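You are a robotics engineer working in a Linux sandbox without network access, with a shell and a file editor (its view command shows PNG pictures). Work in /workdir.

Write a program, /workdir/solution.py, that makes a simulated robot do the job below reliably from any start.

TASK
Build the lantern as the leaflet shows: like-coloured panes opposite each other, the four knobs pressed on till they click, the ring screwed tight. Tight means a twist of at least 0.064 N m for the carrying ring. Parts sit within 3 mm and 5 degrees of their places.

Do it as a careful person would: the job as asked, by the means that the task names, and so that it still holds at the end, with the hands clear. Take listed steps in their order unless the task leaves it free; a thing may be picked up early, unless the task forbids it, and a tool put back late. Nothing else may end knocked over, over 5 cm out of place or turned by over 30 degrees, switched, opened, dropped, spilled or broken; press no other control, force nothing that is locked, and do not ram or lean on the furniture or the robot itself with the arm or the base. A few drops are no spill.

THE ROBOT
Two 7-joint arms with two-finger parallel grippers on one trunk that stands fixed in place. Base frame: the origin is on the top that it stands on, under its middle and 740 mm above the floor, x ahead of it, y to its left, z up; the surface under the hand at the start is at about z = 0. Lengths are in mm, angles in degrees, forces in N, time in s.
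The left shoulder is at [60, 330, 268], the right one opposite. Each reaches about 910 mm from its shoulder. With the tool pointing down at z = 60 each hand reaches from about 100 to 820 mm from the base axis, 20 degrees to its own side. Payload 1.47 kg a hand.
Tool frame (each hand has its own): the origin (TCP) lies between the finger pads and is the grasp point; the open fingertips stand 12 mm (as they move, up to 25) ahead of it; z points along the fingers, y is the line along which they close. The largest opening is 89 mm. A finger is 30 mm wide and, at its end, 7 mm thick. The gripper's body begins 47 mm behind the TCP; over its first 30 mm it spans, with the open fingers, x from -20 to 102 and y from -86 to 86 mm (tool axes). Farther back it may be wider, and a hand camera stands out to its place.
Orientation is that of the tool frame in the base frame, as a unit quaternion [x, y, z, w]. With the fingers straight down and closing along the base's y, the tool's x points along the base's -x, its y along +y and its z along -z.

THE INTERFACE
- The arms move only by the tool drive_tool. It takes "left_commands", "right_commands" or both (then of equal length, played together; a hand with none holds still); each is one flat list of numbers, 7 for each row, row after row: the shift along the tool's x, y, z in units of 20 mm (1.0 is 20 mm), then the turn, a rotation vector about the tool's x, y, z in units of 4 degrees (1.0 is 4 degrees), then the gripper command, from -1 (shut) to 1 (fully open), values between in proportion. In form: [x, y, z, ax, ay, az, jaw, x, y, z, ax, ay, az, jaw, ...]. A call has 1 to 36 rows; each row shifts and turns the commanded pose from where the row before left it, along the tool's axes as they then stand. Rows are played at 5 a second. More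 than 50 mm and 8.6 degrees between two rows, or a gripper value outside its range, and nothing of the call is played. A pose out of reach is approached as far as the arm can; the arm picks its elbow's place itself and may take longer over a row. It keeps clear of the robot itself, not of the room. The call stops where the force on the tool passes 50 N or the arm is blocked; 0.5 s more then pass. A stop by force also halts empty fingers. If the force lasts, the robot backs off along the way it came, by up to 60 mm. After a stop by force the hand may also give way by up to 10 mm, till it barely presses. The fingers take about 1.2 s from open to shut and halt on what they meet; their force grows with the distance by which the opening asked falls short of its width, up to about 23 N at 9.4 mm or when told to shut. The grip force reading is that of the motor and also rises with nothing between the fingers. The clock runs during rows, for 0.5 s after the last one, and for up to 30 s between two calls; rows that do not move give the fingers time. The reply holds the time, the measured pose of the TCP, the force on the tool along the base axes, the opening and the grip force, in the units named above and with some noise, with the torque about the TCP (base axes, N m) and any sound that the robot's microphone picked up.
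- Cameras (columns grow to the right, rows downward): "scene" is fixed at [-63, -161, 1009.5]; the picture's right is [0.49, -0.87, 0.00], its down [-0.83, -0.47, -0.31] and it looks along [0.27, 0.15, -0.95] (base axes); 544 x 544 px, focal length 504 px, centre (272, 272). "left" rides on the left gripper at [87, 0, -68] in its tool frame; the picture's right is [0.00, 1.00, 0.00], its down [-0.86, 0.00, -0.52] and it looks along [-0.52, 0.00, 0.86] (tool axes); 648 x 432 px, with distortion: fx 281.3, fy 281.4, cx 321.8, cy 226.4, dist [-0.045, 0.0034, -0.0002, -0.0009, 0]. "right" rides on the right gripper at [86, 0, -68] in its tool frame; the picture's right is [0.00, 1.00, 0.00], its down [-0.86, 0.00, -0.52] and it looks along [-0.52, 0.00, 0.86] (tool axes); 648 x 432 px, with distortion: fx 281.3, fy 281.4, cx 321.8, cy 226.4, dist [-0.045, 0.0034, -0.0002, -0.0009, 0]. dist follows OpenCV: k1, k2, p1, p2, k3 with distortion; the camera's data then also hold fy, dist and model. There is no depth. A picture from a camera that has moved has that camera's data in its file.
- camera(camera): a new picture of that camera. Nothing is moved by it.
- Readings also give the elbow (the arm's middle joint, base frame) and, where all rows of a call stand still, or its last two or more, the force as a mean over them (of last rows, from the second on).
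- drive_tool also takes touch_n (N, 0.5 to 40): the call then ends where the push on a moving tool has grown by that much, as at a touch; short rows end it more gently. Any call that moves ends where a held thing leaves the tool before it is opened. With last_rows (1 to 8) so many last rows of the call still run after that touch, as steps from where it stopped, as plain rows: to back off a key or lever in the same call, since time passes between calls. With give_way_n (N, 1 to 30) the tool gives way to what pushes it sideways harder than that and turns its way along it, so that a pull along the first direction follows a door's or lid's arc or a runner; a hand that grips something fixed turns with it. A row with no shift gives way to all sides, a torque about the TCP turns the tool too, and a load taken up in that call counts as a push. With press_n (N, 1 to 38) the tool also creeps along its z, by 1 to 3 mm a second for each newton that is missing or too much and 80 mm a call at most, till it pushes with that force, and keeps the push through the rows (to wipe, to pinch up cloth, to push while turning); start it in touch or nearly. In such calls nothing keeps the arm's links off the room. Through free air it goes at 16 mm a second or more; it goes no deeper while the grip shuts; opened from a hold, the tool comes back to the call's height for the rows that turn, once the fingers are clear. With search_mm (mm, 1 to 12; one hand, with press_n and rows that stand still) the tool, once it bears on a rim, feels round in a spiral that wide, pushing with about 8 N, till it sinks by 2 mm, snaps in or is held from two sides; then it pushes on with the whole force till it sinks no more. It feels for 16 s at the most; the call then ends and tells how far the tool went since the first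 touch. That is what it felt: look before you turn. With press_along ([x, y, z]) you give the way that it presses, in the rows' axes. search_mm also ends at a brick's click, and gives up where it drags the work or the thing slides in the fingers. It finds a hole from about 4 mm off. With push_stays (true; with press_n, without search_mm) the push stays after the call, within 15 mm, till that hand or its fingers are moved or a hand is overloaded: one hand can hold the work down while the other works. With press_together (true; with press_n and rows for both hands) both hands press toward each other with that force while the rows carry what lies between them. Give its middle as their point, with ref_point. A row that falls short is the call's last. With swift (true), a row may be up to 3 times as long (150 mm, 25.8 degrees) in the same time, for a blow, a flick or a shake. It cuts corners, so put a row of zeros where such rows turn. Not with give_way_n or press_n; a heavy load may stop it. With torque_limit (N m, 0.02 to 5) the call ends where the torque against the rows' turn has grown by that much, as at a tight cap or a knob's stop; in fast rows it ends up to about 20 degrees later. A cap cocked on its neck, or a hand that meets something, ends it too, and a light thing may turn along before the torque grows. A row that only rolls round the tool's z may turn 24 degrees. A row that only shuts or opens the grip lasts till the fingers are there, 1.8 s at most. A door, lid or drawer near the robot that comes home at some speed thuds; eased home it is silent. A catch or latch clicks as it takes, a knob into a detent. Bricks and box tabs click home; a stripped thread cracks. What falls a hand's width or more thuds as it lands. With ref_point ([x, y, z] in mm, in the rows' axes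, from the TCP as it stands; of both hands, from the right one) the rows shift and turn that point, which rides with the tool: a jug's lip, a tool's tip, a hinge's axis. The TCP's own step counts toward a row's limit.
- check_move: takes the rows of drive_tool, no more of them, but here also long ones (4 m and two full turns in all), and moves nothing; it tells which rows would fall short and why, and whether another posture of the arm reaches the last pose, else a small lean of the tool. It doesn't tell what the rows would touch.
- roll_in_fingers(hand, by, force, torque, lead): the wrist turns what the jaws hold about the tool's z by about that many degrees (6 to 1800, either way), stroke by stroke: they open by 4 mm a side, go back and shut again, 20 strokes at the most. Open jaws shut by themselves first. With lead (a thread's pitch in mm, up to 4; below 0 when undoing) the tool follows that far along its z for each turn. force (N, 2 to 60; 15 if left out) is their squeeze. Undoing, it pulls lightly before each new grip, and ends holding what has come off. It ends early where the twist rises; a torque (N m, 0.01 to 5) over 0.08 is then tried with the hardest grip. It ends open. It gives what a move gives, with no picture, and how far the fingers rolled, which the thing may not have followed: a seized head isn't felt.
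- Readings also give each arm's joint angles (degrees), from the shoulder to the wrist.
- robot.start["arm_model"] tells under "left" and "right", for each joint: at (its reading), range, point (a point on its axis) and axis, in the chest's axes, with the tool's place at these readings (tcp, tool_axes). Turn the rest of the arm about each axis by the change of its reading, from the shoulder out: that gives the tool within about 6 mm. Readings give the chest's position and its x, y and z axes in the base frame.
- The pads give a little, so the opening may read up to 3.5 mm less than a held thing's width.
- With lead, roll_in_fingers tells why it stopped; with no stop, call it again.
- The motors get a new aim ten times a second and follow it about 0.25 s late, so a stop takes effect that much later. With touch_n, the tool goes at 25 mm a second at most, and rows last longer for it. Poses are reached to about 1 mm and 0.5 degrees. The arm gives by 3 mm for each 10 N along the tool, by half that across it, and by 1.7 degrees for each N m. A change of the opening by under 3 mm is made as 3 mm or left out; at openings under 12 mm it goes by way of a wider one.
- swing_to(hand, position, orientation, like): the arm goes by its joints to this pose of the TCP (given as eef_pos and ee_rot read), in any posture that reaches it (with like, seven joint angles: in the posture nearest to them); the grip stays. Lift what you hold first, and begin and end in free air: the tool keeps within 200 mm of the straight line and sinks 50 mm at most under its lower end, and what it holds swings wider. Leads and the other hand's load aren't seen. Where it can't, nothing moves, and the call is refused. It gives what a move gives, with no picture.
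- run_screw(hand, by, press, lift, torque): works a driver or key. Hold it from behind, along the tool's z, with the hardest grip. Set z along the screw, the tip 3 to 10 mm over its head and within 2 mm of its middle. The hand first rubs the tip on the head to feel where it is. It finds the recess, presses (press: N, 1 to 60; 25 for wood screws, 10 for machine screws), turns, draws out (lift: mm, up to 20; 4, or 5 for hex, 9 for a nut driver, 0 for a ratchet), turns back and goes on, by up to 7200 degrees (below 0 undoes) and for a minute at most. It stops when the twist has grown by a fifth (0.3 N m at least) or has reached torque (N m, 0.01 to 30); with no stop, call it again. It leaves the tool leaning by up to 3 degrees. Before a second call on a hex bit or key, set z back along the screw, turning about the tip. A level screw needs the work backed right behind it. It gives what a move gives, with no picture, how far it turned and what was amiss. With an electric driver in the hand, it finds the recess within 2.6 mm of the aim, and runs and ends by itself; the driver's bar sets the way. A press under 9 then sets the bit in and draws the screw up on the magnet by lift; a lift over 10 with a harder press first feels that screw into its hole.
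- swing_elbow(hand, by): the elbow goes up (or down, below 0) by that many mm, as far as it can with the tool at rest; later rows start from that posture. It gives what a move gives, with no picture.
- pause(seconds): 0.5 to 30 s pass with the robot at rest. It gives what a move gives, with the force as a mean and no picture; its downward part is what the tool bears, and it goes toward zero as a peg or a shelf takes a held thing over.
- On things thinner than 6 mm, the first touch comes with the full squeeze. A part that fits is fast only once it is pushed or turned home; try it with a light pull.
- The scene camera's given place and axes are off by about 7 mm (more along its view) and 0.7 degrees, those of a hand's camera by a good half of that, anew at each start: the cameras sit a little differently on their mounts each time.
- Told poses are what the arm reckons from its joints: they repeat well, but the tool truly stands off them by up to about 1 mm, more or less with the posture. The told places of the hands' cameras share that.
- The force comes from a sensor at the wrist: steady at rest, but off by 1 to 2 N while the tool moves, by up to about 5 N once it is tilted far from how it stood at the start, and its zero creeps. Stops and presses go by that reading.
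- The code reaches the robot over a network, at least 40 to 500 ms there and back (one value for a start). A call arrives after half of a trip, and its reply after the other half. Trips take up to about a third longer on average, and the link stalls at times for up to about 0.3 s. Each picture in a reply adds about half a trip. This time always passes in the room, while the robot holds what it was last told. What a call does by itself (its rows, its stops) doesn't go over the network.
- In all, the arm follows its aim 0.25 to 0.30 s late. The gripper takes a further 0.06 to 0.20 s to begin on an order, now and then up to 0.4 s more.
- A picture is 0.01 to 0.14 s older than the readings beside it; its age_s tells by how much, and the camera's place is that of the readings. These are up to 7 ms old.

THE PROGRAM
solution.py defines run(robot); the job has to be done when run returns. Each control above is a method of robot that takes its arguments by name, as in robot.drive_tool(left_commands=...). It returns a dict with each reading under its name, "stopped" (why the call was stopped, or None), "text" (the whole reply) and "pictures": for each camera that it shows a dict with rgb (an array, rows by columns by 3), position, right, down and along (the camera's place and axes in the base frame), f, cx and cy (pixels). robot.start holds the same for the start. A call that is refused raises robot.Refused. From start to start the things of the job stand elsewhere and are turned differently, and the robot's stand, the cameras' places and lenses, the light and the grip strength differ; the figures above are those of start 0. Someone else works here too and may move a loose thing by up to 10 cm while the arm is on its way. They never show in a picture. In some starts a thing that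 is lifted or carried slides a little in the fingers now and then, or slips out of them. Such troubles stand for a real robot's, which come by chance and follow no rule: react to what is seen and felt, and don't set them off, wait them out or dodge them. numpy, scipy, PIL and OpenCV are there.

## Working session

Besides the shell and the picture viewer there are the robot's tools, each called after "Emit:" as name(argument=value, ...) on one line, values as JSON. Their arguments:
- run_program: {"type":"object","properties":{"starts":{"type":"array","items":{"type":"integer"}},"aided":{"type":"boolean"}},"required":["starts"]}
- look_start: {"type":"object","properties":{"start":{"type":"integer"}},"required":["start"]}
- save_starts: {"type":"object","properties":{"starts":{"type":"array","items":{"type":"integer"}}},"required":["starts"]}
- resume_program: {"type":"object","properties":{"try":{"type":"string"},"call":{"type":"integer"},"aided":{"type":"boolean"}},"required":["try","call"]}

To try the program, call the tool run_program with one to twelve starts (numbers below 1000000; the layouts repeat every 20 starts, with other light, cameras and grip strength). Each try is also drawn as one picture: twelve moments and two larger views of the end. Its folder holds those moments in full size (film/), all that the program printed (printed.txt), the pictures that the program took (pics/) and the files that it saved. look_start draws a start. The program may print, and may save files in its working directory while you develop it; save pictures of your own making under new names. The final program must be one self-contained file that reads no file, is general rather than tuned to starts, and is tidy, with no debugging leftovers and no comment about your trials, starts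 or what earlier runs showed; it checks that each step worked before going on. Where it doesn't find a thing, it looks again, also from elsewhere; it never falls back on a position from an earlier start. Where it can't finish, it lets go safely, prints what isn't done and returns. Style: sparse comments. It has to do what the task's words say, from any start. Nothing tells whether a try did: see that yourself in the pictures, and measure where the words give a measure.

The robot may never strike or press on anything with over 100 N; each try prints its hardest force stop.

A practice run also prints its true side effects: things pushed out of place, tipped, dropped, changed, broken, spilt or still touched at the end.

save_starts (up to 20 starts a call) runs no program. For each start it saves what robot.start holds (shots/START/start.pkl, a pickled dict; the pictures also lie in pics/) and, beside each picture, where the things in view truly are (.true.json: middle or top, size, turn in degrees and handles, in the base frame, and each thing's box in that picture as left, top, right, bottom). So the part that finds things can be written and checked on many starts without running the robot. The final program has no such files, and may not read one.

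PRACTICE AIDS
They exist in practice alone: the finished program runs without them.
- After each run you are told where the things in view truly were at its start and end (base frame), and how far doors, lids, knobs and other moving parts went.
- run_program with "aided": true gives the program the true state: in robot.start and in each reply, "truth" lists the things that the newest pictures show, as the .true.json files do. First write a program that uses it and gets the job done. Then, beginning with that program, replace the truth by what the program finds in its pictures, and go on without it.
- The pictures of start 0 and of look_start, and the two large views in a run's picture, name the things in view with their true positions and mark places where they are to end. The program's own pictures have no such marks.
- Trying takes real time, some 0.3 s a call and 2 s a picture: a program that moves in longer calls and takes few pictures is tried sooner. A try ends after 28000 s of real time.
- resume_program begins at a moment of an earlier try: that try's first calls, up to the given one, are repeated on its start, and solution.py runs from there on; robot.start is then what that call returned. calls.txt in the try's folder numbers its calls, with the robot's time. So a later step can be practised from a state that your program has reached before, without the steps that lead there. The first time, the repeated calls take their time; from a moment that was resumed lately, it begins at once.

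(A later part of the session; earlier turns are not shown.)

Emit:
run_program(starts=[212,213,214,215,216,217,218,219,220,221,222,223])

```text
start 212: the program ran to its end; ended at 1328 s after 837 calls; force stops 0; side effects: none; picture: runs/033_start212/film.png
truly, at the start (base frame, mm): lantern plinth middle [296.0, 64.0, 34.0], turned -170.0 degrees; copper oil burner middle [417.0, 97.0, 28.0], turned -3.0 degrees; grooved post middle [401.0, 416.0, 78.0], turned -90.0 degrees; red jali pane middle [371.0, -67.0, 63.0], turned 0.0 degrees; grooved post middle [401.0, 366.0, 78.0], turned -90.0 degrees; green jali pane middle [371.0, -167.0, 63.0], turned 0.0 degrees; grooved post middle [401.0, 316.0, 78.0], turned -90.0 degrees; red jali pane middle [371.0, -117.0, 63.0], turned 0.0 degrees; grooved post middle [401.0, 266.0, 78.0], turned -90.0 degrees; green jali pane middle [371.0, -217.0, 63.0], turned 0.0 degrees; domed lantern roof middle [281.0, 346.0, 53.0], turned -90.0 degrees; acorn knob middle [192.0, -257.0, 13.0], turned 169.0 degrees; acorn knob middle [442.0, -258.0, 20.0], turned -160.0 degrees; acorn knob middle [225.0, -61.0, 20.0], turned -153.0 degrees; acorn knob middle [380.0, -259.0, 20.0], turned -118.0 degrees; carrying ring middle [457.0, -133.0, 14.0], turned 40.0 degrees
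truly, at the end (base frame, mm): lantern plinth middle [292.0, 85.0, 34.0], turned -180.0 degrees; grooved post middle [249.0, 128.0, 96.0], turned -90.0 degrees; red jali pane middle [249.0, 85.0, 97.0], turned 90.0 degrees; grooved post middle [249.0, 42.0, 96.0], turned 180.0 degrees; grooved post middle [335.0, 42.0, 96.0], turned -90.0 degrees; green jali pane middle [292.0, 42.0, 97.0], turned 0.0 degrees; domed lantern roof middle [292.0, 85.0, 178.0], turned -90.0 degrees; acorn knob middle [249.0, 42.0, 161.0], turned 32.0 degrees; acorn knob middle [249.0, 128.0, 161.0], turned 64.0 degrees; acorn knob middle [335.0, 42.0, 161.0], turned -56.0 degrees; acorn knob middle [335.0, 128.0, 161.0], turned 70.0 degrees; carrying ring middle [292.0, 85.0, 224.0], turned -124.0 degrees

start 213: the program ran to its end; ended at 1281 s after 811 calls; force stops 0; side effects: none; picture: runs/033_start213/film.png
truly, at the start (base frame, mm): lantern plinth middle [241.0, 97.0, 34.0], turned 98.0 degrees; copper oil burner middle [442.0, 147.0, 28.0], turned 90.0 degrees; grooved post middle [401.0, 316.0, 78.0], turned -90.0 degrees; red jali pane middle [371.0, -167.0, 63.0], turned 0.0 degrees; grooved post middle [401.0, 266.0, 78.0], turned -90.0 degrees; green jali pane middle [371.0, -267.0, 63.0], turned 0.0 degrees; grooved post middle [401.0, 216.0, 78.0], turned -90.0 degrees; red jali pane middle [371.0, -217.0, 63.0], turned 0.0 degrees; grooved post middle [401.0, 166.0, 78.0], turned -90.0 degrees; green jali pane middle [371.0, -317.0, 63.0], turned 0.0 degrees; domed lantern roof middle [281.0, 246.0, 53.0], turned -90.0 degrees; acorn knob middle [295.0, -190.0, 20.0], turned 77.0 degrees; acorn knob middle [447.0, -241.0, 20.0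], turned -138.0 degrees; acorn knob middle [315.0, -140.0, 20.0], turned 168.0 degrees; acorn knob middle [272.0, -59.0, 20.0], turned 157.0 degrees; carrying ring middle [448.0, 11.0, 18.0], turned 173.0 degrees
truly, at the end (base frame, mm): lantern plinth middle [291.0, 67.0, 34.0], turned 90.0 degrees; grooved post middle [248.0, 110.0, 96.0], turned -91.0 degrees; red jali pane middle [248.0, 67.0, 97.0], turned 90.0 degrees; grooved post middle [248.0, 24.0, 96.0], turned -90.0 degrees; grooved post middle [334.0, 24.0, 96.0], turned -90.0 degrees; domed lantern roof middle [291.0, 67.0, 178.0], turned -91.0 degrees; acorn knob middle [334.0, 110.0, 161.0], turned 57.0 degrees; acorn knob middle [248.0, 110.0, 161.0], turned 64.0 degrees; acorn knob middle [248.0, 24.0, 161.0], turned -101.0 degrees; acorn knob middle [334.0, 24.0, 161.0], turned -34.0 degrees; carrying ring middle [291.0, 67.0, 224.0], turned 140.0 degrees

start 214: the program ran to its end; ended at 1725 s after 1024 calls; force stops 0; side effects: none; picture: runs/033_start214/film.png
truly, at the start (base frame, mm): lantern plinth middle [168.0, 66.0, 34.0], turned 113.0 degrees; copper oil burner middle [384.0, 81.0, 28.0], turned -122.0 degrees; grooved post middle [351.0, 316.0, 78.0], turned -90.0 degrees; red jali pane middle [321.0, -167.0, 63.0], turned 0.0 degrees; grooved post middle [351.0, 266.0, 78.0], turned -90.0 degrees; green jali pane middle [321.0, -267.0, 63.0], turned 0.0 degrees; grooved post middle [351.0, 216.0, 78.0], turned -90.0 degrees; red jali pane middle [321.0, -217.0, 63.0], turned 0.0 degrees; grooved post middle [351.0, 166.0, 78.0], turned -90.0 degrees; green jali pane middle [321.0, -317.0, 63.0], turned 0.0 degrees; domed lantern roof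 middle [231.0, 246.0, 53.0], turned -90.0 degrees; acorn knob middle [212.0, -337.0, 20.0], turned 146.0 degrees; acorn knob middle [395.0, -285.0, 20.0], turned 98.0 degrees; acorn knob middle [143.0, -240.0, 8.0], turned -166.0 degrees; acorn knob middle [270.0, -117.0, 20.0], turned 160.0 degrees; carrying ring middle [360.0, -10.0, 18.0], turned 30.0 degrees
truly, at the end (base frame, mm): lantern plinth middle [260.0, 37.0, 34.0], turned 89.0 degrees; grooved post middle [218.0, 81.0, 96.0], turned -91.0 degrees; red jali pane middle [217.0, 38.0, 97.0], turned 89.0 degrees; grooved post middle [217.0, -6.0, 96.0], turned -91.0 degrees; grooved post middle [303.0, 79.0, 96.0], turned -90.0 degrees; red jali pane middle [303.0, 36.0, 97.0], turned 89.0 degrees; grooved post middle [302.0, -7.0, 96.0], turned -91.0 degrees; domed lantern roof middle [260.0, 37.0, 178.0], turned -92.0 degrees; acorn knob middle [303.0, 79.0, 161.0], turned -15.0 degrees; acorn knob middle [302.0, -7.0, 161.0], turned -91.0 degrees; acorn knob middle [218.0, 81.0, 161.0], turned -71.0 degrees; acorn knob middle [216.0, -6.0, 161.0], turned -39.0 degrees; carrying ring middle [260.0, 37.0, 224.0], turned 169.0 degrees

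start 215: the program ran to its end; ended at 1802 s after 1027 calls; force stops 0; side effects: none; picture: runs/033_start215/film.png
truly, at the start (base frame, mm): lantern plinth middle [241.0, -4.0, 34.0], turned -90.0 degrees; copper oil burner middle [434.0, -80.0, 18.0], turned 111.0 degrees; grooved post middle [351.0, 316.0, 78.0], turned -90.0 degrees; red jali pane middle [321.0, -167.0, 63.0], turned 0.0 degrees; grooved post middle [351.0, 266.0, 78.0], turned -90.0 degrees; green jali pane middle [321.0, -267.0, 63.0], turned 0.0 degrees; grooved post middle [351.0, 216.0, 78.0], turned -90.0 degrees; red jali pane middle [321.0, -217.0, 63.0], turned 0.0 degrees; grooved post middle [351.0, 166.0, 78.0], turned -90.0 degrees; green jali pane middle [321.0, -317.0, 63.0], turned 0.0 degrees; domed lantern roof middle [231.0, 246.0, 53.0], turned -90.0 degrees; acorn knob middle [168.0, -154.0, 20.0], turned -147.0 degrees; acorn knob middle [223.0, 101.0, 20.0], turned -145.0 degrees; carrying ring middle [410.0, -148.0, 13.0], turned 139.0 degrees; jali lantern leaflet middle [568.0, -27.0, 133.0], turned -93.0 degrees; lantern set board middle [281.0, -4.0, 16.0], turned -90.0 degrees
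truly, at the end (base frame, mm): lantern plinth middle [281.0, -13.0, 34.0], turned -90.0 degrees; grooved post middle [238.0, 30.0, 96.0], turned 180.0 degrees; grooved post middle [238.0, -56.0, 96.0], turned 180.0 degrees; green jali pane middle [281.0, 30.0, 97.0], turned 0.0 degrees; grooved post middle [324.0, 30.0, 96.0], turned -90.0 degrees; acorn knob middle [238.0, -56.0, 161.0], turned -102.0 degrees

start 216: the program ran to its end; ended at 1821 s after 1064 calls; force stops 0; side effects: none; picture: runs/033_start216/film.png
truly, at the start (base frame, mm): lantern plinth middle [153.0, 186.0, 31.0], turned 102.0 degrees; copper oil burner middle [282.0, 244.0, 28.0], turned 118.0 degrees; grooved post middle [356.0, 413.0, 78.0], turned -88.0 degrees; red jali pane middle [343.0, -71.0, 63.0], turned 2.0 degrees; grooved post middle [358.0, 363.0, 78.0], turned -88.0 degrees; green jali pane middle [347.0, -171.0, 63.0], turned 2.0 degrees; grooved post middle [359.0, 313.0, 78.0], turned -88.0 degrees; red jali pane middle [345.0, -121.0, 63.0], turned 2.0 degrees; grooved post middle [361.0, 263.0, 78.0], turned -88.0 degrees; green jali pane middle [349.0, -221.0, 63.0], turned 2.0 degrees; domed lantern roof middle [238.0, 338.0, 53.0], turned -88.0 degrees; acorn knob middle [226.0, -298.0, 8.0], turned -39.0 degrees; acorn knob middle [164.0, -240.0, 8.0], turned 25.0 degrees; acorn knob middle [163.0, 41.0, 8.0], turned -129.0 degrees; acorn knob middle [168.0, -51.0, 8.0], turned 130.0 degrees; carrying ring middle [338.0, 59.0, 18.0], turned 146.0 degrees
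truly, at the end (base frame, mm): lantern plinth middle [303.0, 53.0, 34.0], turned 91.0 degrees; grooved post middle [345.0, 97.0, 96.0], turned -89.0 degrees; red jali pane middle [260.0, 53.0, 97.0], turned 91.0 degrees; grooved post middle [259.0, 95.0, 96.0], turned -90.0 degrees; green jali pane middle [302.0, 96.0, 97.0], turned 0.0 degrees; grooved post middle [260.0, 9.0, 96.0], turned -89.0 degrees; domed lantern roof middle [302.0, 53.0, 178.0], turned -90.0 degrees; acorn knob middle [259.0, 96.0, 161.0], turned -92.0 degrees; acorn knob middle [260.0, 9.0, 161.0], turned 110.0 degrees; acorn knob middle [345.0, 97.0, 161.0], turned 69.0 degrees; acorn knob middle [346.0, 11.0, 161.0], turned 153.0 degrees; carrying ring middle [302.0, 53.0, 224.0], turned 129.0 degrees

start 217: the program ran to its end; ended at 1473 s after 901 calls; force stops 0; side effects: none; picture: runs/033_start217/film.png
truly, at the start (base frame, mm): lantern plinth middle [182.0, 49.0, 34.0], turned 57.0 degrees; copper oil burner middle [338.0, 117.0, 28.0], turned 153.0 degrees; grooved post middle [352.0, 325.0, 78.0], turned -89.0 degrees; red jali pane middle [327.0, -159.0, 63.0], turned 1.0 degrees; grooved post middle [353.0, 275.0, 78.0], turned -89.0 degrees; green jali pane middle [328.0, -259.0, 63.0], turned 1.0 degrees; grooved post middle [353.0, 225.0, 78.0], turned -89.0 degrees; red jali pane middle [327.0, -209.0, 63.0], turned 1.0 degrees; grooved post middle [354.0, 175.0, 78.0], turned -89.0 degrees; green jali pane middle [328.0, -309.0, 63.0], turned 1.0 degrees; domed lantern roof middle [233.0, 254.0, 53.0], turned -89.0 degrees; acorn knob middle [176.0, -153.0, 20.0], turned -103.0 degrees; acorn knob middle [276.0, -339.0, 20.0],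 turned 175.0 degrees; acorn knob middle [191.0, -68.0, 20.0], turned -120.0 degrees; acorn knob middle [392.0, -337.0, 20.0], turned -167.0 degrees; carrying ring middle [406.0, 194.0, 15.0], turned -104.0 degrees
truly, at the end (base frame, mm): lantern plinth middle [295.0, -35.0, 34.0], turned 90.0 degrees; grooved post middle [252.0, -78.0, 96.0], turned 180.0 degrees; green jali pane middle [252.0, -35.0, 97.0], turned 89.0 degrees; grooved post middle [252.0, 8.0, 96.0], turned -90.0 degrees; red jali pane middle [296.0, 8.0, 97.0], turned -1.0 degrees; grooved post middle [338.0, 8.0, 96.0], turned -89.0 degrees; domed lantern roof middle [295.0, -35.0, 178.0], turned -92.0 degrees; acorn knob middle [252.0, -78.0, 161.0], turned -87.0 degrees; acorn knob middle [338.0, -79.0, 161.0], turned -49.0 degrees; acorn knob middle [252.0, 8.0, 161.0], turned 78.0 degrees; acorn knob middle [338.0, 8.0, 161.0], turned 117.0 degrees; carrying ring middle [295.0, -35.0, 224.0], turned 17.0 degrees

start 218: the program ran to its end; ended at 1311 s after 842 calls; force stops 0; side effects: none; picture: runs/033_start218/film.png
truly, at the start (base frame, mm): lantern plinth middle [306.0, 141.0, 34.0], turned -97.0 degrees; copper oil burner middle [479.0, -171.0, 19.0], turned -81.0 degrees; grooved post middle [401.0, 366.0, 78.0], turned -90.0 degrees; red jali pane middle [371.0, -117.0, 63.0], turned 0.0 degrees; grooved post middle [401.0, 316.0, 78.0], turned -90.0 degrees; green jali pane middle [371.0, -217.0, 63.0], turned 0.0 degrees; grooved post middle [401.0, 266.0, 78.0], turned -90.0 degrees; red jali pane middle [371.0, -167.0, 63.0], turned 0.0 degrees; grooved post middle [401.0, 216.0, 78.0], turned -90.0 degrees; green jali pane middle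 [371.0, -267.0, 63.0], turned 0.0 degrees; domed lantern roof middle [281.0, 296.0, 53.0], turned -90.0 degrees; acorn knob middle [183.0, -107.0, 8.0], turned -137.0 degrees; acorn knob middle [272.0, -15.0, 20.0], turned -24.0 degrees; acorn knob middle [183.0, -74.0, 8.0], turned 162.0 degrees; acorn knob middle [230.0, -144.0, 20.0], turned -33.0 degrees; carrying ring middle [455.0, 221.0, 14.0], turned 41.0 degrees
truly, at the end (base frame, mm): lantern plinth middle [301.0, 116.0, 34.0], turned -90.0 degrees; grooved post middle [259.0, 73.0, 96.0], turned -180.0 degrees; red jali pane middle [302.0, 73.0, 97.0], turned -1.0 degrees; grooved post middle [344.0, 73.0, 96.0], turned -90.0 degrees; green jali pane middle [259.0, 116.0, 97.0], turned 90.0 degrees; grooved post middle [259.0, 159.0, 96.0], turned -90.0 degrees; green jali pane middle [344.0, 116.0, 97.0], turned 90.0 degrees; domed lantern roof middle [302.0, 116.0, 178.0], turned -89.0 degrees; acorn knob middle [259.0, 73.0, 161.0], turned 161.0 degrees; acorn knob middle [259.0, 159.0, 161.0], turned -50.0 degrees; acorn knob middle [345.0, 73.0, 161.0], turned 96.0 degrees; acorn knob middle [345.0, 159.0, 161.0], turned 86.0 degrees; carrying ring middle [302.0, 116.0, 224.0], turned -134.0 degrees

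start 219: the program ran to its end; ended at 1370 s after 873 calls; force stops 0; side effects: none; picture: runs/033_start219/film.png
truly, at the start (base frame, mm): lantern plinth middle [218.0, 174.0, 34.0], turned 7.0 degrees; copper oil burner middle [478.0, 171.0, 18.0], turned 42.0 degrees; grooved post middle [401.0, 416.0, 78.0], turned -90.0 degrees; red jali pane middle [371.0, -67.0, 63.0], turned 0.0 degrees; grooved post middle [401.0, 366.0, 78.0], turned -90.0 degrees; green jali pane middle [371.0, -167.0, 63.0], turned 0.0 degrees; grooved post middle [401.0, 316.0, 78.0], turned -90.0 degrees; red jali pane middle [371.0, -117.0, 63.0], turned 0.0 degrees; grooved post middle [401.0, 266.0, 78.0], turned -90.0 degrees; green jali pane middle [371.0, -217.0, 63.0], turned 0.0 degrees; domed lantern roof middle [281.0, 346.0, 53.0], turned -90.0 degrees; acorn knob middle [212.0, -244.0, 20.0], turned 137.0 degrees; acorn knob middle [438.0, -254.0, 20.0], turned -96.0 degrees; acorn knob middle [166.0, 24.0, 8.0], turned 9.0 degrees; acorn knob middle [308.0, 65.0, 20.0], turned -104.0 degrees; carrying ring middle [462.0, -99.0, 13.0], turned 55.0 degrees
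truly, at the end (base frame, mm): lantern plinth middle [302.0, 154.0, 34.0], turned 0.0 degrees; red jali pane middle [259.0, 154.0, 97.0], turned 90.0 degrees; grooved post middle [259.0, 197.0, 96.0], turned -90.0 degrees; grooved post middle [258.0, 111.0, 96.0], turned -90.0 degrees; grooved post middle [345.0, 111.0, 96.0], turned -90.0 degrees; green jali pane middle [301.0, 111.0, 97.0], turned -1.0 degrees; domed lantern roof middle [302.0, 154.0, 178.0], turned -91.0 degrees; acorn knob middle [259.0, 197.0, 161.0], turned 86.0 degrees; acorn knob middle [258.0, 111.0, 161.0], turned -86.0 degrees; acorn knob middle [345.0, 111.0, 161.0], turned 53.0 degrees; acorn knob middle [345.0, 197.0, 161.0], turned 49.0 degrees; carrying ring middle [302.0, 154.0, 224.0], turned -135.0 degrees

start 220: the program ran to its end; ended at 1319 s after 861 calls; force stops 0; side effects: none; picture: runs/033_start220/film.png
truly, at the start (base frame, mm): lantern plinth middle [205.0, 35.0, 34.0], turned -179.0 degrees; copper oil burner middle [431.0, 267.0, 19.0], turned -70.0 degrees; grooved post middle [351.0, 416.0, 78.0], turned -90.0 degrees; red jali pane middle [321.0, -67.0, 63.0], turned 0.0 degrees; grooved post middle [351.0, 366.0, 78.0], turned -90.0 degrees; green jali pane middle [321.0, -167.0, 63.0], turned 0.0 degrees; grooved post middle [351.0, 316.0, 78.0], turned -90.0 degrees; red jali pane middle [321.0, -117.0, 63.0], turned 0.0 degrees; grooved post middle [351.0, 266.0, 78.0], turned -90.0 degrees; green jali pane middle [321.0, -217.0, 63.0], turned 0.0 degrees; domed lantern roof middle [231.0, 346.0, 53.0], turned -90.0 degrees; acorn knob middle [411.0, -235.0, 10.0], turned -8.0 degrees; acorn knob middle [143.0, -276.0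, 8.0], turned -167.0 degrees; acorn knob middle [238.0, -132.0, 20.0], turned -138.0 degrees; acorn knob middle [345.0, -284.0, 8.0], turned 120.0 degrees; carrying ring middle [327.0, 167.0, 18.0], turned -89.0 degrees
truly, at the end (base frame, mm): lantern plinth middle [292.0, 57.0, 34.0], turned 180.0 degrees; red jali pane middle [249.0, 57.0, 97.0], turned 89.0 degrees; grooved post middle [250.0, 100.0, 96.0], turned -90.0 degrees; green jali pane middle [293.0, 100.0, 97.0], turned -1.0 degrees; grooved post middle [249.0, 14.0, 96.0], turned 179.0 degrees; grooved post middle [336.0, 99.0, 96.0], turned -90.0 degrees; domed lantern roof middle [293.0, 57.0, 178.0], turned -90.0 degrees; acorn knob middle [250.0, 100.0, 161.0], turned 122.0 degrees; acorn knob middle [249.0, 14.0, 161.0], turned 146.0 degrees; acorn knob middle [335.0, 13.0, 161.0], turned -116.0 degrees; acorn knob middle [336.0, 99.0, 161.0], turned 56.0 degrees; carrying ring middle [293.0, 57.0, 224.0], turned -134.0 degrees

start 221: the program ran to its end; ended at 1427 s after 825 calls; force stops 0; side effects: none; picture: runs/033_start221/film.png
truly, at the start (base frame, mm): lantern plinth middle [226.0, 157.0, 34.0], turned 46.0 degrees; copper oil burner middle [398.0, 159.0, 28.0], turned -170.0 degrees; grooved post middle [393.0, 470.0, 78.0], turned -89.0 degrees; red jali pane middle [372.0, -14.0, 63.0], turned 1.0 degrees; grooved post middle [394.0, 420.0, 78.0], turned -89.0 degrees; green jali pane middle [374.0, -114.0, 63.0], turned 1.0 degrees; grooved post middle [395.0, 370.0, 78.0], turned -89.0 degrees; red jali pane middle [373.0, -64.0, 63.0], turned 1.0 degrees; grooved post middle [396.0, 320.0, 78.0], turned -89.0 degrees; green jali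 pane middle [375.0, -164.0, 63.0], turned 1.0 degrees; domed lantern roof middle [274.0, 398.0, 53.0], turned -89.0 degrees; acorn knob middle [285.0, -111.0, 20.0], turned 146.0 degrees; acorn knob middle [249.0, -13.0, 20.0], turned 153.0 degrees; acorn knob middle [303.0, 14.0, 20.0], turned -160.0 degrees; acorn knob middle [298.0, -226.0, 8.0], turned -47.0 degrees; carrying ring middle [339.0, 303.0, 18.0], turned -147.0 degrees
truly, at the end (base frame, mm): lantern plinth middle [289.0, 138.0, 34.0], turned 91.0 degrees; grooved post middle [331.0, 181.0, 96.0], turned -179.0 degrees; grooved post middle [245.0, 180.0, 96.0], turned -89.0 degrees; green jali pane middle [246.0, 137.0, 97.0], turned 91.0 degrees; grooved post middle [332.0, 95.0, 96.0], turned -179.0 degrees; grooved post middle [246.0, 94.0, 96.0], turned -89.0 degrees; green jali pane middle [332.0, 138.0, 97.0], turned 91.0 degrees; domed lantern roof middle [289.0, 138.0, 178.0], turned -90.0 degrees; acorn knob middle [332.0, 95.0, 161.0], turned -92.0 degrees; acorn knob middle [331.0, 181.0, 161.0], turned 34.0 degrees; acorn knob middle [245.0, 180.0, 161.0], turned 49.0 degrees; acorn knob middle [246.0, 94.0, 161.0], turned -70.0 degrees; carrying ring middle [289.0, 138.0, 224.0], turned 153.0 degrees

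start 222: the program ran to its end; ended at 1611 s after 808 calls; force stops 0; side effects: none; picture: runs/033_start222/film.png
truly, at the start (base frame, mm): lantern plinth middle [189.0, 138.0, 34.0], turned -116.0 degrees; copper oil burner middle [350.0, 30.0, 28.0], turned -147.0 degrees; grooved post middle [347.0, 369.0, 78.0], turned -89.0 degrees; red jali pane middle [323.0, -114.0, 63.0], turned 1.0 degrees; grooved post middle [347.0, 319.0, 78.0], turned -89.0 degrees; green jali pane middle [324.0, -214.0, 63.0], turned 1.0 degrees; grooved post middle [348.0, 269.0, 78.0], turned -89.0 degrees; red jali pane middle [323.0, -164.0, 63.0], turned 1.0 degrees; grooved post middle [348.0, 219.0, 78.0], turned -89.0 degrees; green jali pane middle [324.0, -264.0, 63.0], turned 1.0 degrees; domed lantern roof middle [227.0, 298.0, 53.0], turned -89.0 degrees; acorn knob middle [223.0, -235.0, 20.0], turned -145.0 degrees; acorn knob middle [251.0, -87.0, 20.0], turned -116.0 degrees; acorn knob middle [169.0, -44.0, 20.0], turned 179.0 degrees; acorn knob middle [267.0, -327.0, 8.0], turned -103.0 degrees; carrying ring middle [408.0, 128.0, 13.0], turned -121.0 degrees
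truly, at the end (base frame, mm): lantern plinth middle [260.0, 118.0, 34.0], turned -89.0 degrees; grooved post middle [303.0, 75.0, 96.0], turned -179.0 degrees; red jali pane middle [260.0, 75.0, 97.0], turned 0.0 degrees; grooved post middle [217.0, 75.0, 96.0], turned -89.0 degrees; green jali pane middle [217.0, 118.0, 97.0], turned 90.0 degrees; grooved post middle [217.0, 161.0, 96.0], turned -89.0 degrees; domed lantern roof middle [260.0, 118.0, 178.0], turned -91.0 degrees; acorn knob middle [304.0, 75.0, 161.0], turned -93.0 degrees; acorn knob middle [303.0, 162.0, 161.0], turned 55.0 degrees; acorn knob middle [217.0, 161.0, 161.0], turned 70.0 degrees; acorn knob middle [217.0, 75.0, 161.0], turned -48.0 degrees; carrying ring middle [260.0, 118.0, 224.0], turned -126.0 degrees

start 223: the program ran to its end; ended at 1494 s after 987 calls; force stops 0; side effects: none; picture: runs/033_start223/film.png
truly, at the start (base frame, mm): lantern plinth middle [194.0, -71.0, 31.0], turned -177.0 degrees; copper oil burner middle [341.0, 179.0, 28.0], turned 150.0 degrees; grooved post middle [401.0, 416.0, 78.0], turned -90.0 degrees; red jali pane middle [371.0, -72.0, 62.0], turned 0.0 degrees; grooved post middle [401.0, 366.0, 78.0], turned -90.0 degrees; green jali pane middle [372.0, -172.0, 62.0], turned 0.0 degrees; grooved post middle [401.0, 316.0, 78.0], turned -90.0 degrees; red jali pane middle [371.0, -122.0, 62.0], turned 0.0 degrees; grooved post middle [401.0, 266.0, 78.0], turned -90.0 degrees; green jali pane middle [372.0, -222.0, 62.0], turned 0.0 degrees; domed lantern roof middle [281.0, 346.0, 53.0], turned -90.0 degrees; acorn knob middle [305.0, -236.0, 20.0], turned -100.0 degrees; acorn knob middle [195.0, 147.0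, 8.0], turned 88.0 degrees; acorn knob middle [406.0, -250.0, 20.0], turned -94.0 degrees; acorn knob middle [188.0, 116.0, 8.0], turned 122.0 degrees; carrying ring middle [434.0, 115.0, 18.0], turned 74.0 degrees
truly, at the end (base frame, mm): lantern plinth middle [333.0, 54.0, 34.0], turned -180.0 degrees; grooved post middle [290.0, 97.0, 96.0], turned -89.0 degrees; red jali pane middle [290.0, 54.0, 97.0], turned 89.0 degrees; grooved post middle [290.0, 11.0, 96.0], turned -90.0 degrees; grooved post middle [376.0, 97.0, 96.0], turned -91.0 degrees; grooved post middle [376.0, 11.0, 96.0], turned -90.0 degrees; green jali pane middle [332.0, 11.0, 97.0], turned 0.0 degrees; domed lantern roof middle [333.0, 54.0, 178.0], turned -91.0 degrees; acorn knob middle [376.0, 97.0, 161.0], turned 48.0 degrees; acorn knob middle [290.0, 11.0, 161.0], turned 123.0 degrees; acorn knob middle [290.0, 97.0, 161.0], turned -18.0 degrees; acorn knob middle [376.0, 11.0, 161.0], turned 178.0 degrees; carrying ring middle [333.0, 54.0, 224.0], turned 143.0 degrees
```

```bash
cd /workdir; cat runs/033_start*/printed.txt | grep -i "not done"; for d in runs/033_start*; do echo "== $d: $(grep -c '^STEP' $d/log.txt) steps; $(grep 'turned' $d/log.txt | tail -1)"; grep "FAILED\|EXC\|pop" $d/log.txt | cut -c1-150; done
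```

```text
== runs/033_start212: 60 steps;   turned 2149 True roll 6
== runs/033_start213: 56 steps;   turned 2170 True roll -7
== runs/033_start214: 73 steps;   turned 2171 True roll -44
FAILED the knob slipped 
FAILED the knob slipped 
FAILED the knob slipped 
FAILED no hand can get there 
FAILED no hand can get there 
== runs/033_start215: 66 steps;   turned 2164 True roll 59
FAILED the knob slipped 
FAILED the knob is no longer where it was 
FAILED the knob is no longer where it was 
== runs/033_start216: 76 steps;   turned 2153 True roll -71
FAILED no hand can get there 
FAILED no hand can get there 
FAILED no hand can get there 
FAILED no hand can get there 
FAILED the ring slipped 
FAILED the ring slipped 
== runs/033_start217: 60 steps;   turned 2159 True roll 35
FAILED the burner is no longer where it was 
== runs/033_start218: 61 steps;   turned 2160 True roll 20
FAILED the knob slipped 
FAILED the knob slipped 
== runs/033_start219: 58 steps;   turned 2161 True roll 21
== runs/033_start220: 60 steps;   turned 2159 True roll 12
== runs/033_start221: 59 steps;   turned 2159 True roll -10
== runs/033_start222: 53 steps;   turned 2152 True roll 15
== runs/033_start223: 73 steps;   turned 2153 True roll -6
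FAILED the fingers missed the knob 
FAILED the knob is no longer where it was 
FAILED no hand can get there 
FAILED the knob slipped 
FAILED the knob does not go into its seat 
```

View /workdir/runs/033_start215/film.png

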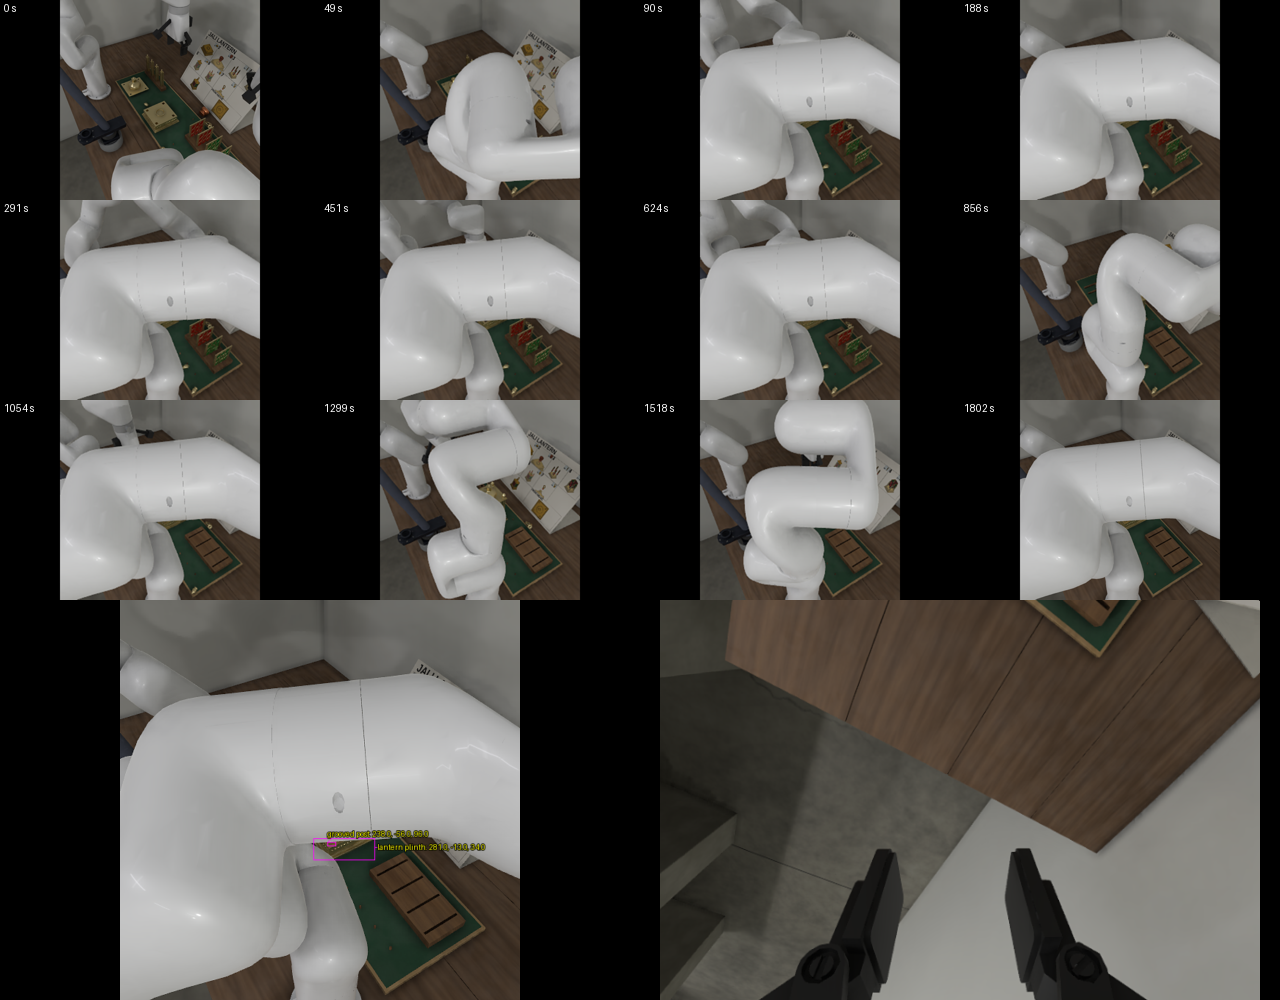

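```bash
cd /workdir; cat dev/sh.py; ls runs/033_start215/*.pkl | tail -4; for d in runs/033_start*; do ls $d/*_ring.pkl | tail -1; done
```

```text
# python3 dev/sh.py RUN n1 n2 ... -> pics/m.png
import sys;sys.path.insert(0,'/workdir/dev')
from lib import *
a=sys.argv[1:];run=None;ims=[]
for x in a:
    if 'start' in x: run=x;continue
    v=RV(run,int(x));im=v.rgb[:,:,::-1].copy();cv2.putText(im,run[4:]+' '+os.path.basename(v.name)[:-4],(4,14),0,.5,(0,255,255),1);ims.append(im)
while len(ims)%2 and len(ims)>1: ims.append(ims[0]*0)
cv2.imwrite('/workdir/pics/m.png',np.vstack([np.hstack(ims[i:i+2]) for i in range(0,len(ims),2)]))
runs/033_start215/115_over_ring.pkl
runs/033_start215/116_done_ring.pkl
runs/033_start215/117_ring.pkl
runs/033_start215/118_tight.pkl
runs/033_start212/102_ring.pkl
runs/033_start213/095_ring.pkl
runs/033_start214/121_ring.pkl
runs/033_start215/117_ring.pkl
runs/033_start216/118_ring.pkl
runs/033_start217/103_ring.pkl
runs/033_start218/104_ring.pkl
runs/033_start219/098_ring.pkl
runs/033_start220/100_ring.pkl
runs/033_start221/098_ring.pkl
runs/033_start222/092_ring.pkl
runs/033_start223/126_ring.pkl
```

```bash
cd /workdir; for s in 214 215 216 223; do echo "=== $s"; grep -n "STEP\|FAILED\|refused\|check" runs/033_start$s/log.txt | cut -c1-170 | awk '/FAILED/{print prev; print; next} {prev=$0}'; done
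```

```text
=== 214
527:STEP fetch knob @556
540:FAILED the knob slipped 
686:STEP mount knob @811
689:FAILED the knob slipped 
875:STEP mount knob @1048
878:FAILED the knob slipped 
1030:   check right hand would fall short: row 2, 3 (row 2: the arm would meet the robot's body; short by 14.0 mm and 0.0 degrees; no clear posture reaches the last pose 
1031:FAILED no hand can get there 
1044:   check right hand would fall short: row 4 (row 4: the arm would meet the robot's body; short by 11.0 mm and 0.0 degrees; no clear posture reaches the last pose fro
1045:FAILED no hand can get there 
=== 215
100:STEP tidy plinth @98
123:FAILED the knob slipped 
868:STEP fetch knob @1059
890:FAILED the knob is no longer where it was 
906:STEP fetch knob @1059
927:FAILED the knob is no longer where it was 
=== 216
226:STEP set_plinth @290
227:FAILED no hand can get there 
228:STEP set_plinth @290
229:FAILED no hand can get there 
230:STEP set_plinth @290
231:FAILED no hand can get there 
232:STEP set_plinth @290
233:FAILED no hand can get there 
1068:STEP put_down left @1372
1071:FAILED the ring slipped 
1143:STEP fetch ring @1476
1159:FAILED the ring slipped 
=== 223
645:STEP fetch knob @636
658:FAILED the fingers missed the knob 
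787:STEP fetch knob @829
800:FAILED the knob is no longer where it was 
832:   check right hand would fall short: row 1, 2, 3 (row 1: the arm would meet the other arm; short by 75.0 mm and 0.0 degrees; another posture of the arm reaches the l
833:FAILED no hand can get there 
986:STEP mount knob @1059
989:FAILED the knob slipped 
1040:   refused [-19.  -4.   9. 173. -86. -86.  12.] it found no way there; nothing moved
1054:FAILED the knob does not go into its seat 
```

```bash
cd /workdir; python3 dev/sh.py 033_start215 116 117 118 033_start223 126; sed -n 1030,1100p runs/033_start223/log.txt | cut -c1-190
```

```text
  1119.8 l [296.9 223.2  39.6] e [-0.2 -0.2  0.4] F [0.  0.6 0.1] Tz 0.0 op 15.7 
  1120.6 l [296.9 223.2  39.6] e [-0.2 -0.2  0.4] F [0.  0.8 0.1] Tz 0.0 op 15.7 
  1122.0 l [296.9 223.1  59.3] e [-0.2 -0.3  0.1] F [-0.1  0.9 -0.8] Tz 0.0 op 15.7 
  1123.2 l [296.7 223.   89.6] e [-0.4 -0.4  0.4] F [ 0.   0.9 -0.5] Tz 0.0 op 15.7 
  pic 112_held_knob
  load knob [-1.2  0.3  0.6] [-0.8  0.   0. ] q 0.85
  held knob at [288.9 221.3  69.6] tilt 86 dir 10
STEP mount knob @1123
 route left cost 4.7 (285.1 115.1 172.3 | yaw -71.6 tilt 94.1 dir -75) [-19.  -4.   9. 173. -86. -86.  12.]
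  1125.9 l [297.4 222.5 277. ] e [-0.6 -0.6 -0.4] F [ 0.2  0.9 -0.6] Tz 0.0 op 15.7 
   refused [-19.  -4.   9. 173. -86. -86.  12.] it found no way there; nothing moved
  1128.7 l [460.6 122.3 797.4] e [0.6 0.1 0.4] F [-0.8  0.8 -1. ] Tz -0.07 op 15.7 {'swing': [20.0, -30.0, -0.0, 110.0, -42.0, -3.0, 23.0]}
  1131.6 l [285.1 115.3 300.6] e [-0.   0.2 -0.5] F [-0.1  0.5 -0.3] Tz 0.0 op 15.7 {'swing': [-19.0, -4.0, 9.0, 173.0, -86.0, -86.0, 12.0]}
  1133.3 l [285.3 115.1 206.3] e [ 0.2  0.  -0. ] F [-0.1  0.5 -1.1] Tz 0.0 op 15.7 
  pic 113_over_knob
  held knob at [290.3  95.9 197.4] tilt 0 dir 100
  lantern [-1.   0.7  0.7] -0.2 matched 0.85 1
  1134.2 l [284.6 116.  206.8] e [0.2 0.1 0.5] F [ 0.   0.6 -0.1] Tz -0.02 op 15.7 
  1135.2 l [284.3 116.  203.5] e [-0.1  0.1 17.2] F [ 0.1  0.5 -0.5] Tz -0.03 op 15.7 {'touch_n': 5} left hand out of reach, approached as far as the arm can: row 2 (row 2: the arm would mee
  1136.2 l [284.4 116.  202.7] e [-0.1  0.2 17.4] F [ 0.   0.5 -0.5] Tz 0.0 op 15.7 {'touch_n': 5}
  1138.4 l [284.4 116.5 198.1] e [-0.1  0.7 21.8] F [-0.5  1.  -0.5] Tz 0.04 op 15.7 {'touch_n': 5}
  1139.2 l [284.4 116.5 198.1] e [-0.1  0.7 33.8] F [-0.5  1.  -0.4] Tz 0.04 op 15.7 {'touch_n': 5} left hand out of reach, approached as far as the arm can: row 1 (row 1: the arm would meet
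  probe 0.0 0.0 short by 25.8 [-0.5  0.4 -0.3]
  1140.0 l [284.2 116.4 202.1] e [-0.3  0.6 33.8] F [-0.7  0.8 -0.4] Tz 0.07 op 15.7 
FAILED the knob does not go into its seat 
STEP put_down left @1140
 route left cost 4.6 (255.5 186.2 41.1 | yaw 45.2 tilt 178.9 dir -124) [ 35. -48.  -0. 147.   1.  81.  80.]
  1141.6 l [283.7 116.5 240. ] e [-0.7  0.6 33.7] F [-0.5  1.1 -0.2] Tz 0.03 op 15.7 
  1142.8 l [284.4 114.8 334.6] e [-0.7 -0.3 33.5] F [-0.3  0.9 -0.3] Tz 0.0 op 15.7 
  1147.0 l [255.4 186.2 278.4] e [-0.1 -0.   0.3] F [ 0.6  0.7 -0.4] Tz 0.01 op 15.7 {'swing': [35.0, -48.0, -0.0, 147.0, 1.0, 81.0, 80.0]}
  1149.3 l [254.9 186.5  86.2] e [-0.6  0.3  0.1] F [ 0.2  1.1 -0.4] Tz 0.01 op 15.7 
  1150.2 l [255.6 186.2  63.5] e [ 0.1 -0.   0.4] F [ 0.1  1.  -0.3] Tz 0.01 op 15.7 
  1152.8 l [255.4 186.3  39.6] e [-0.1  0.1  0.5] F [ 0.   0.5 -0.3] Tz 0.01 op 15.7 {'touch_n': 3}
  1154.0 l [255.4 186.3  39.6] e [-0.1  0.1  0.5] F [ 0.   0.5 -0.1] Tz 0.0 op 30.5 
  1155.4 l [255.3 186.5  64.7] e [-0.2  0.3  0.6] F [-0.1  0.9 -0.8] Tz 0.01 op 30.5 
  1156.4 l [255.2 186.5  86.2] e [-0.3  0.3  0.1] F [ 0.   1.2 -0.5] Tz 0.0 op 30.5 
STEP fetch knob @1156
 route left cost 1.6 (249.8 172.7 101.2 | yaw 90.0 tilt 172.0 dir 90) [ 45. -42.   0. 146.  -6.  82. 136.]
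  1161.4 l [249.4 172.5 101.7] e [-0.4 -0.2  0.5] F [-0.1  1.1 -0.4] Tz 0.0 op 30.5 
  1163.2 l [249.4 172.4 101.6] e [-0.4 -0.3  0.4] F [ 0.2  0.8 -0.5] Tz 0.01 op 88.8 
  pic 114_view
 route left cost 4.6 (242.5 180.0 101.2 | yaw -0.0 tilt 172.0 dir -0) [ 47. -56.  -1. 155.  -7.  76.  47.]
  1165.0 l [249.9 173.4 263.7] e [ 0.1  0.7 -0.3] F [-0.2  1.4  0. ] Tz -0.01 op 88.8 
  1167.3 l [242.1 180.3 263.8] e [-0.4  0.3 -0.2] F [ 0.1  0.9 -0.6] Tz -0.01 op 88.8 {'swing': [47.0, -56.0, -1.0, 155.0, -7.0, 76.0, 47.0]}
  1169.3 l [242.6 180.1 100.6] e [ 0.1  0.1 -0.6] F [ 0.   1.1 -0.1] Tz -0.01 op 88.8 
  pic 115_view
  ident knob [250.1 182.   20. ] .5 tilt 87.0 dir 45) lean False 342/353 fill 0.99 con 1.72
  loose knob at [250.1 182.   20. ] tilt 87 dir 45
STEP fetch knob @1169
 route left cost 3.2 (255.1 186.9 39.2 | yaw 44.5 tilt 180.0 dir -135) [ 36. -48.  -0. 148.  -0.  81.  81.]
  1173.9 l [241.5 180.9 263.5] e [-1.   0.9 -0.5] F [-0.1  0.8 -0.5] Tz -0.02 op 88.8 
  1175.3 l [255.3 186.5 277.5] e [ 0.2 -0.4  0.1] F [-0.3  1.2 -0.3] Tz 0.01 op 88.8 {'swing': [36.0, -48.0, -0.0, 148.0, -0.0, 81.0, 81.0]}
  1177.1 l [255.3 186.4 277.3] e [ 0.2 -0.5 -0.1] F [-0.2  1.1 -0.3] Tz 0.0 op 28.0 
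  1179.3 l [254.6 187.1  89.2] e [-0.5  0.2  0. ] F [-0.1  1.6  0. ] Tz 0.01 op 28.0 
  pic 116_grab_knob
  sight knob (241.0 172.7 19.3 | yaw 135.0 tilt 87.0 dir 45) fill 1.00 con 1.79
  loose knob at [250.2 181.9  20. ] tilt 87 dir 45
  1180.4 l [255.6 186.4  89.3] e [ 0.5 -0.5  0.1] F [-0.4  1.1 -0.2] Tz 0.0 op 28.0 
  1181.4 l [255.2 186.7  71.6] e [ 0.1 -0.2 -0.1] F [ 0.   1.  -0.5] Tz 0.0 op 28.0 
  1183.8 l [254.8 186.9  39.4] e [-0.3  0.   0.2] F [-0.2  0.9 -0.3] Tz 0.01 op 28.0 {'touch_n': 5}
  1185.2 l [255.  186.8  39.4] e [-0.1 -0.1  0.2] F [-0.1  1.   0. ] Tz 0.01 op 16.0 
  1186.2 l [255.  186.8  39.4] e [-0.1 -0.1  0.2] F [-0.3  1.   0. ] Tz 0.01 op 16.0 
  1187.6 l [255.4 186.6  59.4] e [ 0.3 -0.3  0.2] F [-0.2  0.8 -0.2] Tz 0.01 op 16.0 
  1188.8 l [255.3 186.6  89.7] e [ 0.2 -0.3  0.5] F [-0.3  1.2 -0.6] Tz 0.0 op 16.0 
  pic 117_held_knob
  load knob [-1.  -0.   0.1] [-0.1 -0.  -0. ] q 0.84
  held knob at [249.7 181.3  70.2] tilt 87 dir 45
STEP mount knob @1189
 route left cost 13.5 (293.8 115.4 171.9 | yaw -104.9 tilt 93.2 dir -105) [  -7.  -19.   -1.  155.   71.  103. -138.]
  1191.6 l [254.6 186.9 277.6] e [-0.5 -0.   0.2] F [0.2 1.  0.5] Tz 0.0 op 16.0 
   refused [  -7.  -19.   -1.  155.   71.  103. -138.] it found no way there; nothing moved
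```

View /workdir/pics/m.png

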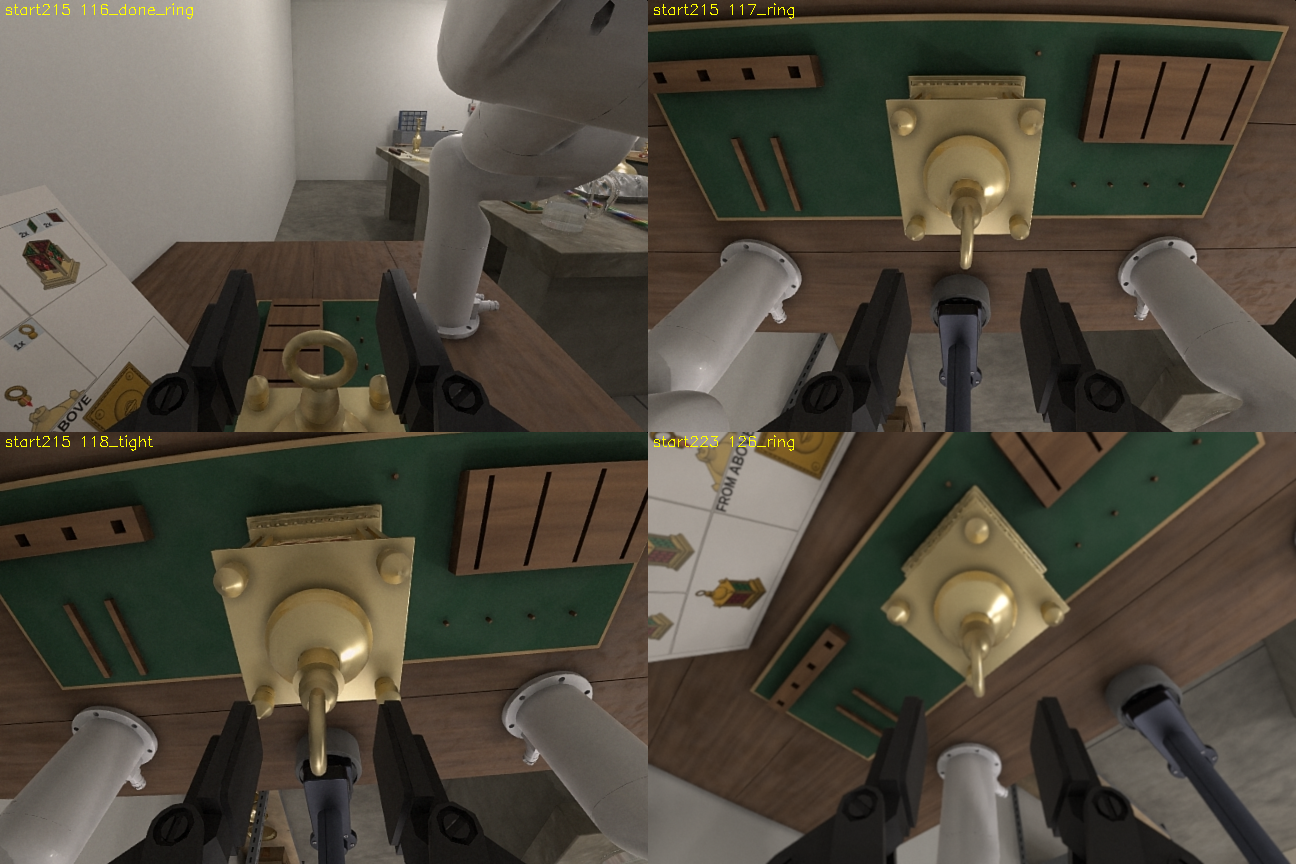

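```bash
cd /workdir; cp solution.py dev/solution_dev033.py; python3 dev/final.py /workdir/solution.py; python3 -m py_compile solution.py; head -32 solution.py; grep -n "#" solution.py | grep -v "^[0-9]*:# ----" | cut -c1-170; grep -n "print(\|log(\|open(\|pickle\|truth\|__import__\|sleep" solution.py | cut -c1-150
```

```text
2767 lines; >120: 62 >130: 0 >140: 0 comments 30
"""Builds the jali lantern: plinth, burner, posts, panes, roof, knobs and carrying ring.

Lengths are in mm and angles in degrees. A pose is a 4 x 4 matrix; a part's own frame has its
origin in the middle of its underside and z along its axis.
"""
from collections import namedtuple
from contextlib import suppress
from copy import copy
from functools import lru_cache, partial
from itertools import chain, islice, product

import cv2
import numpy as np
from scipy.ndimage import minimum_filter1d
from scipy.optimize import minimize
from scipy.spatial.transform import Rotation

UP = np.array([0.0, 0.0, 1.0])
CORNERS = list(product((1, -1), (-1, 1)))


class Failed(Exception):
    """A step did not work."""


# ---------------------------------------------------------------- geometry

def shift(x=0.0, y=0.0, z=0.0):
    pose = np.eye(4)
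    pose[:3, 3] = x, y, z
    return pose

629:# Posts and panes are seen from their +x side.
665:    # The picture leaves one freedom: of the motions that explain it, the smallest is taken.
825:        # A standing burner's wall mirrors the ground: only its top counts.
1355:        # A pane looks the same either way up; its foot is taken to be the end that is nearer to where it fell.
1440:# A standing part: how far down its axis the fingertips go, its width there and the opening to come with.
1443:# A lying part: the place on its axis to hold it by, its offset in the fingers and how far they reach past it.
1444:# The first hold leaves the part's foot free, so that it can be fitted.
1454:            # The jaws seat best on the boss midway between the multiples of 30 degrees.
1725:# How a part goes into its seat: how far above it the two first meet, from how far above the seat is looked at,
1726:# how far short the part may stop, the push that tells a touch, the opening that lets go, and where the seat is
1727:# felt for, across the fingers and along their closing line. A post swings in the fingers with every touch.
1746:    # Under a push the arm gives way outward; the finger's width is laid that way.
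2404:        # A fit to a poor picture can also end in a numerical error.
2408:    # ---- the plinth and the room around it
2508:    # ---- fitting parts
2595:            # A part that slips out now may well drop into its seat; the checks that follow will tell.
2678:    # ---- the order of the steps
365:    def open(self, width):
437:        levels = np.log(image + 4)
653:    score = sum(np.log(edge_strength(view, placed(slid, marks), offsets, 1, 40) / len(marks) + 2) for marks in POST_MARKS)
655:        shades = np.log(view.sample(view.image, view.project(moved(slid, face) + offsets[:, None])) + 4)
960:        light = np.log(view.image[..., 1] + 4)
1156:    light = np.log(view.sample(view.image, pixels)[..., 1] + 4)
1329:        ridges = ramp(np.abs(cv2.Laplacian(np.log(view.image[..., 1] + 4), -1, ksize=3)), 0.05, 0.3)
1906:                hand.open(route.grasp.opening if route.grasp else 89)
2016:            hand.open(89)
2765:        print(f'Not done: {job.undone()} ({error}).')
```

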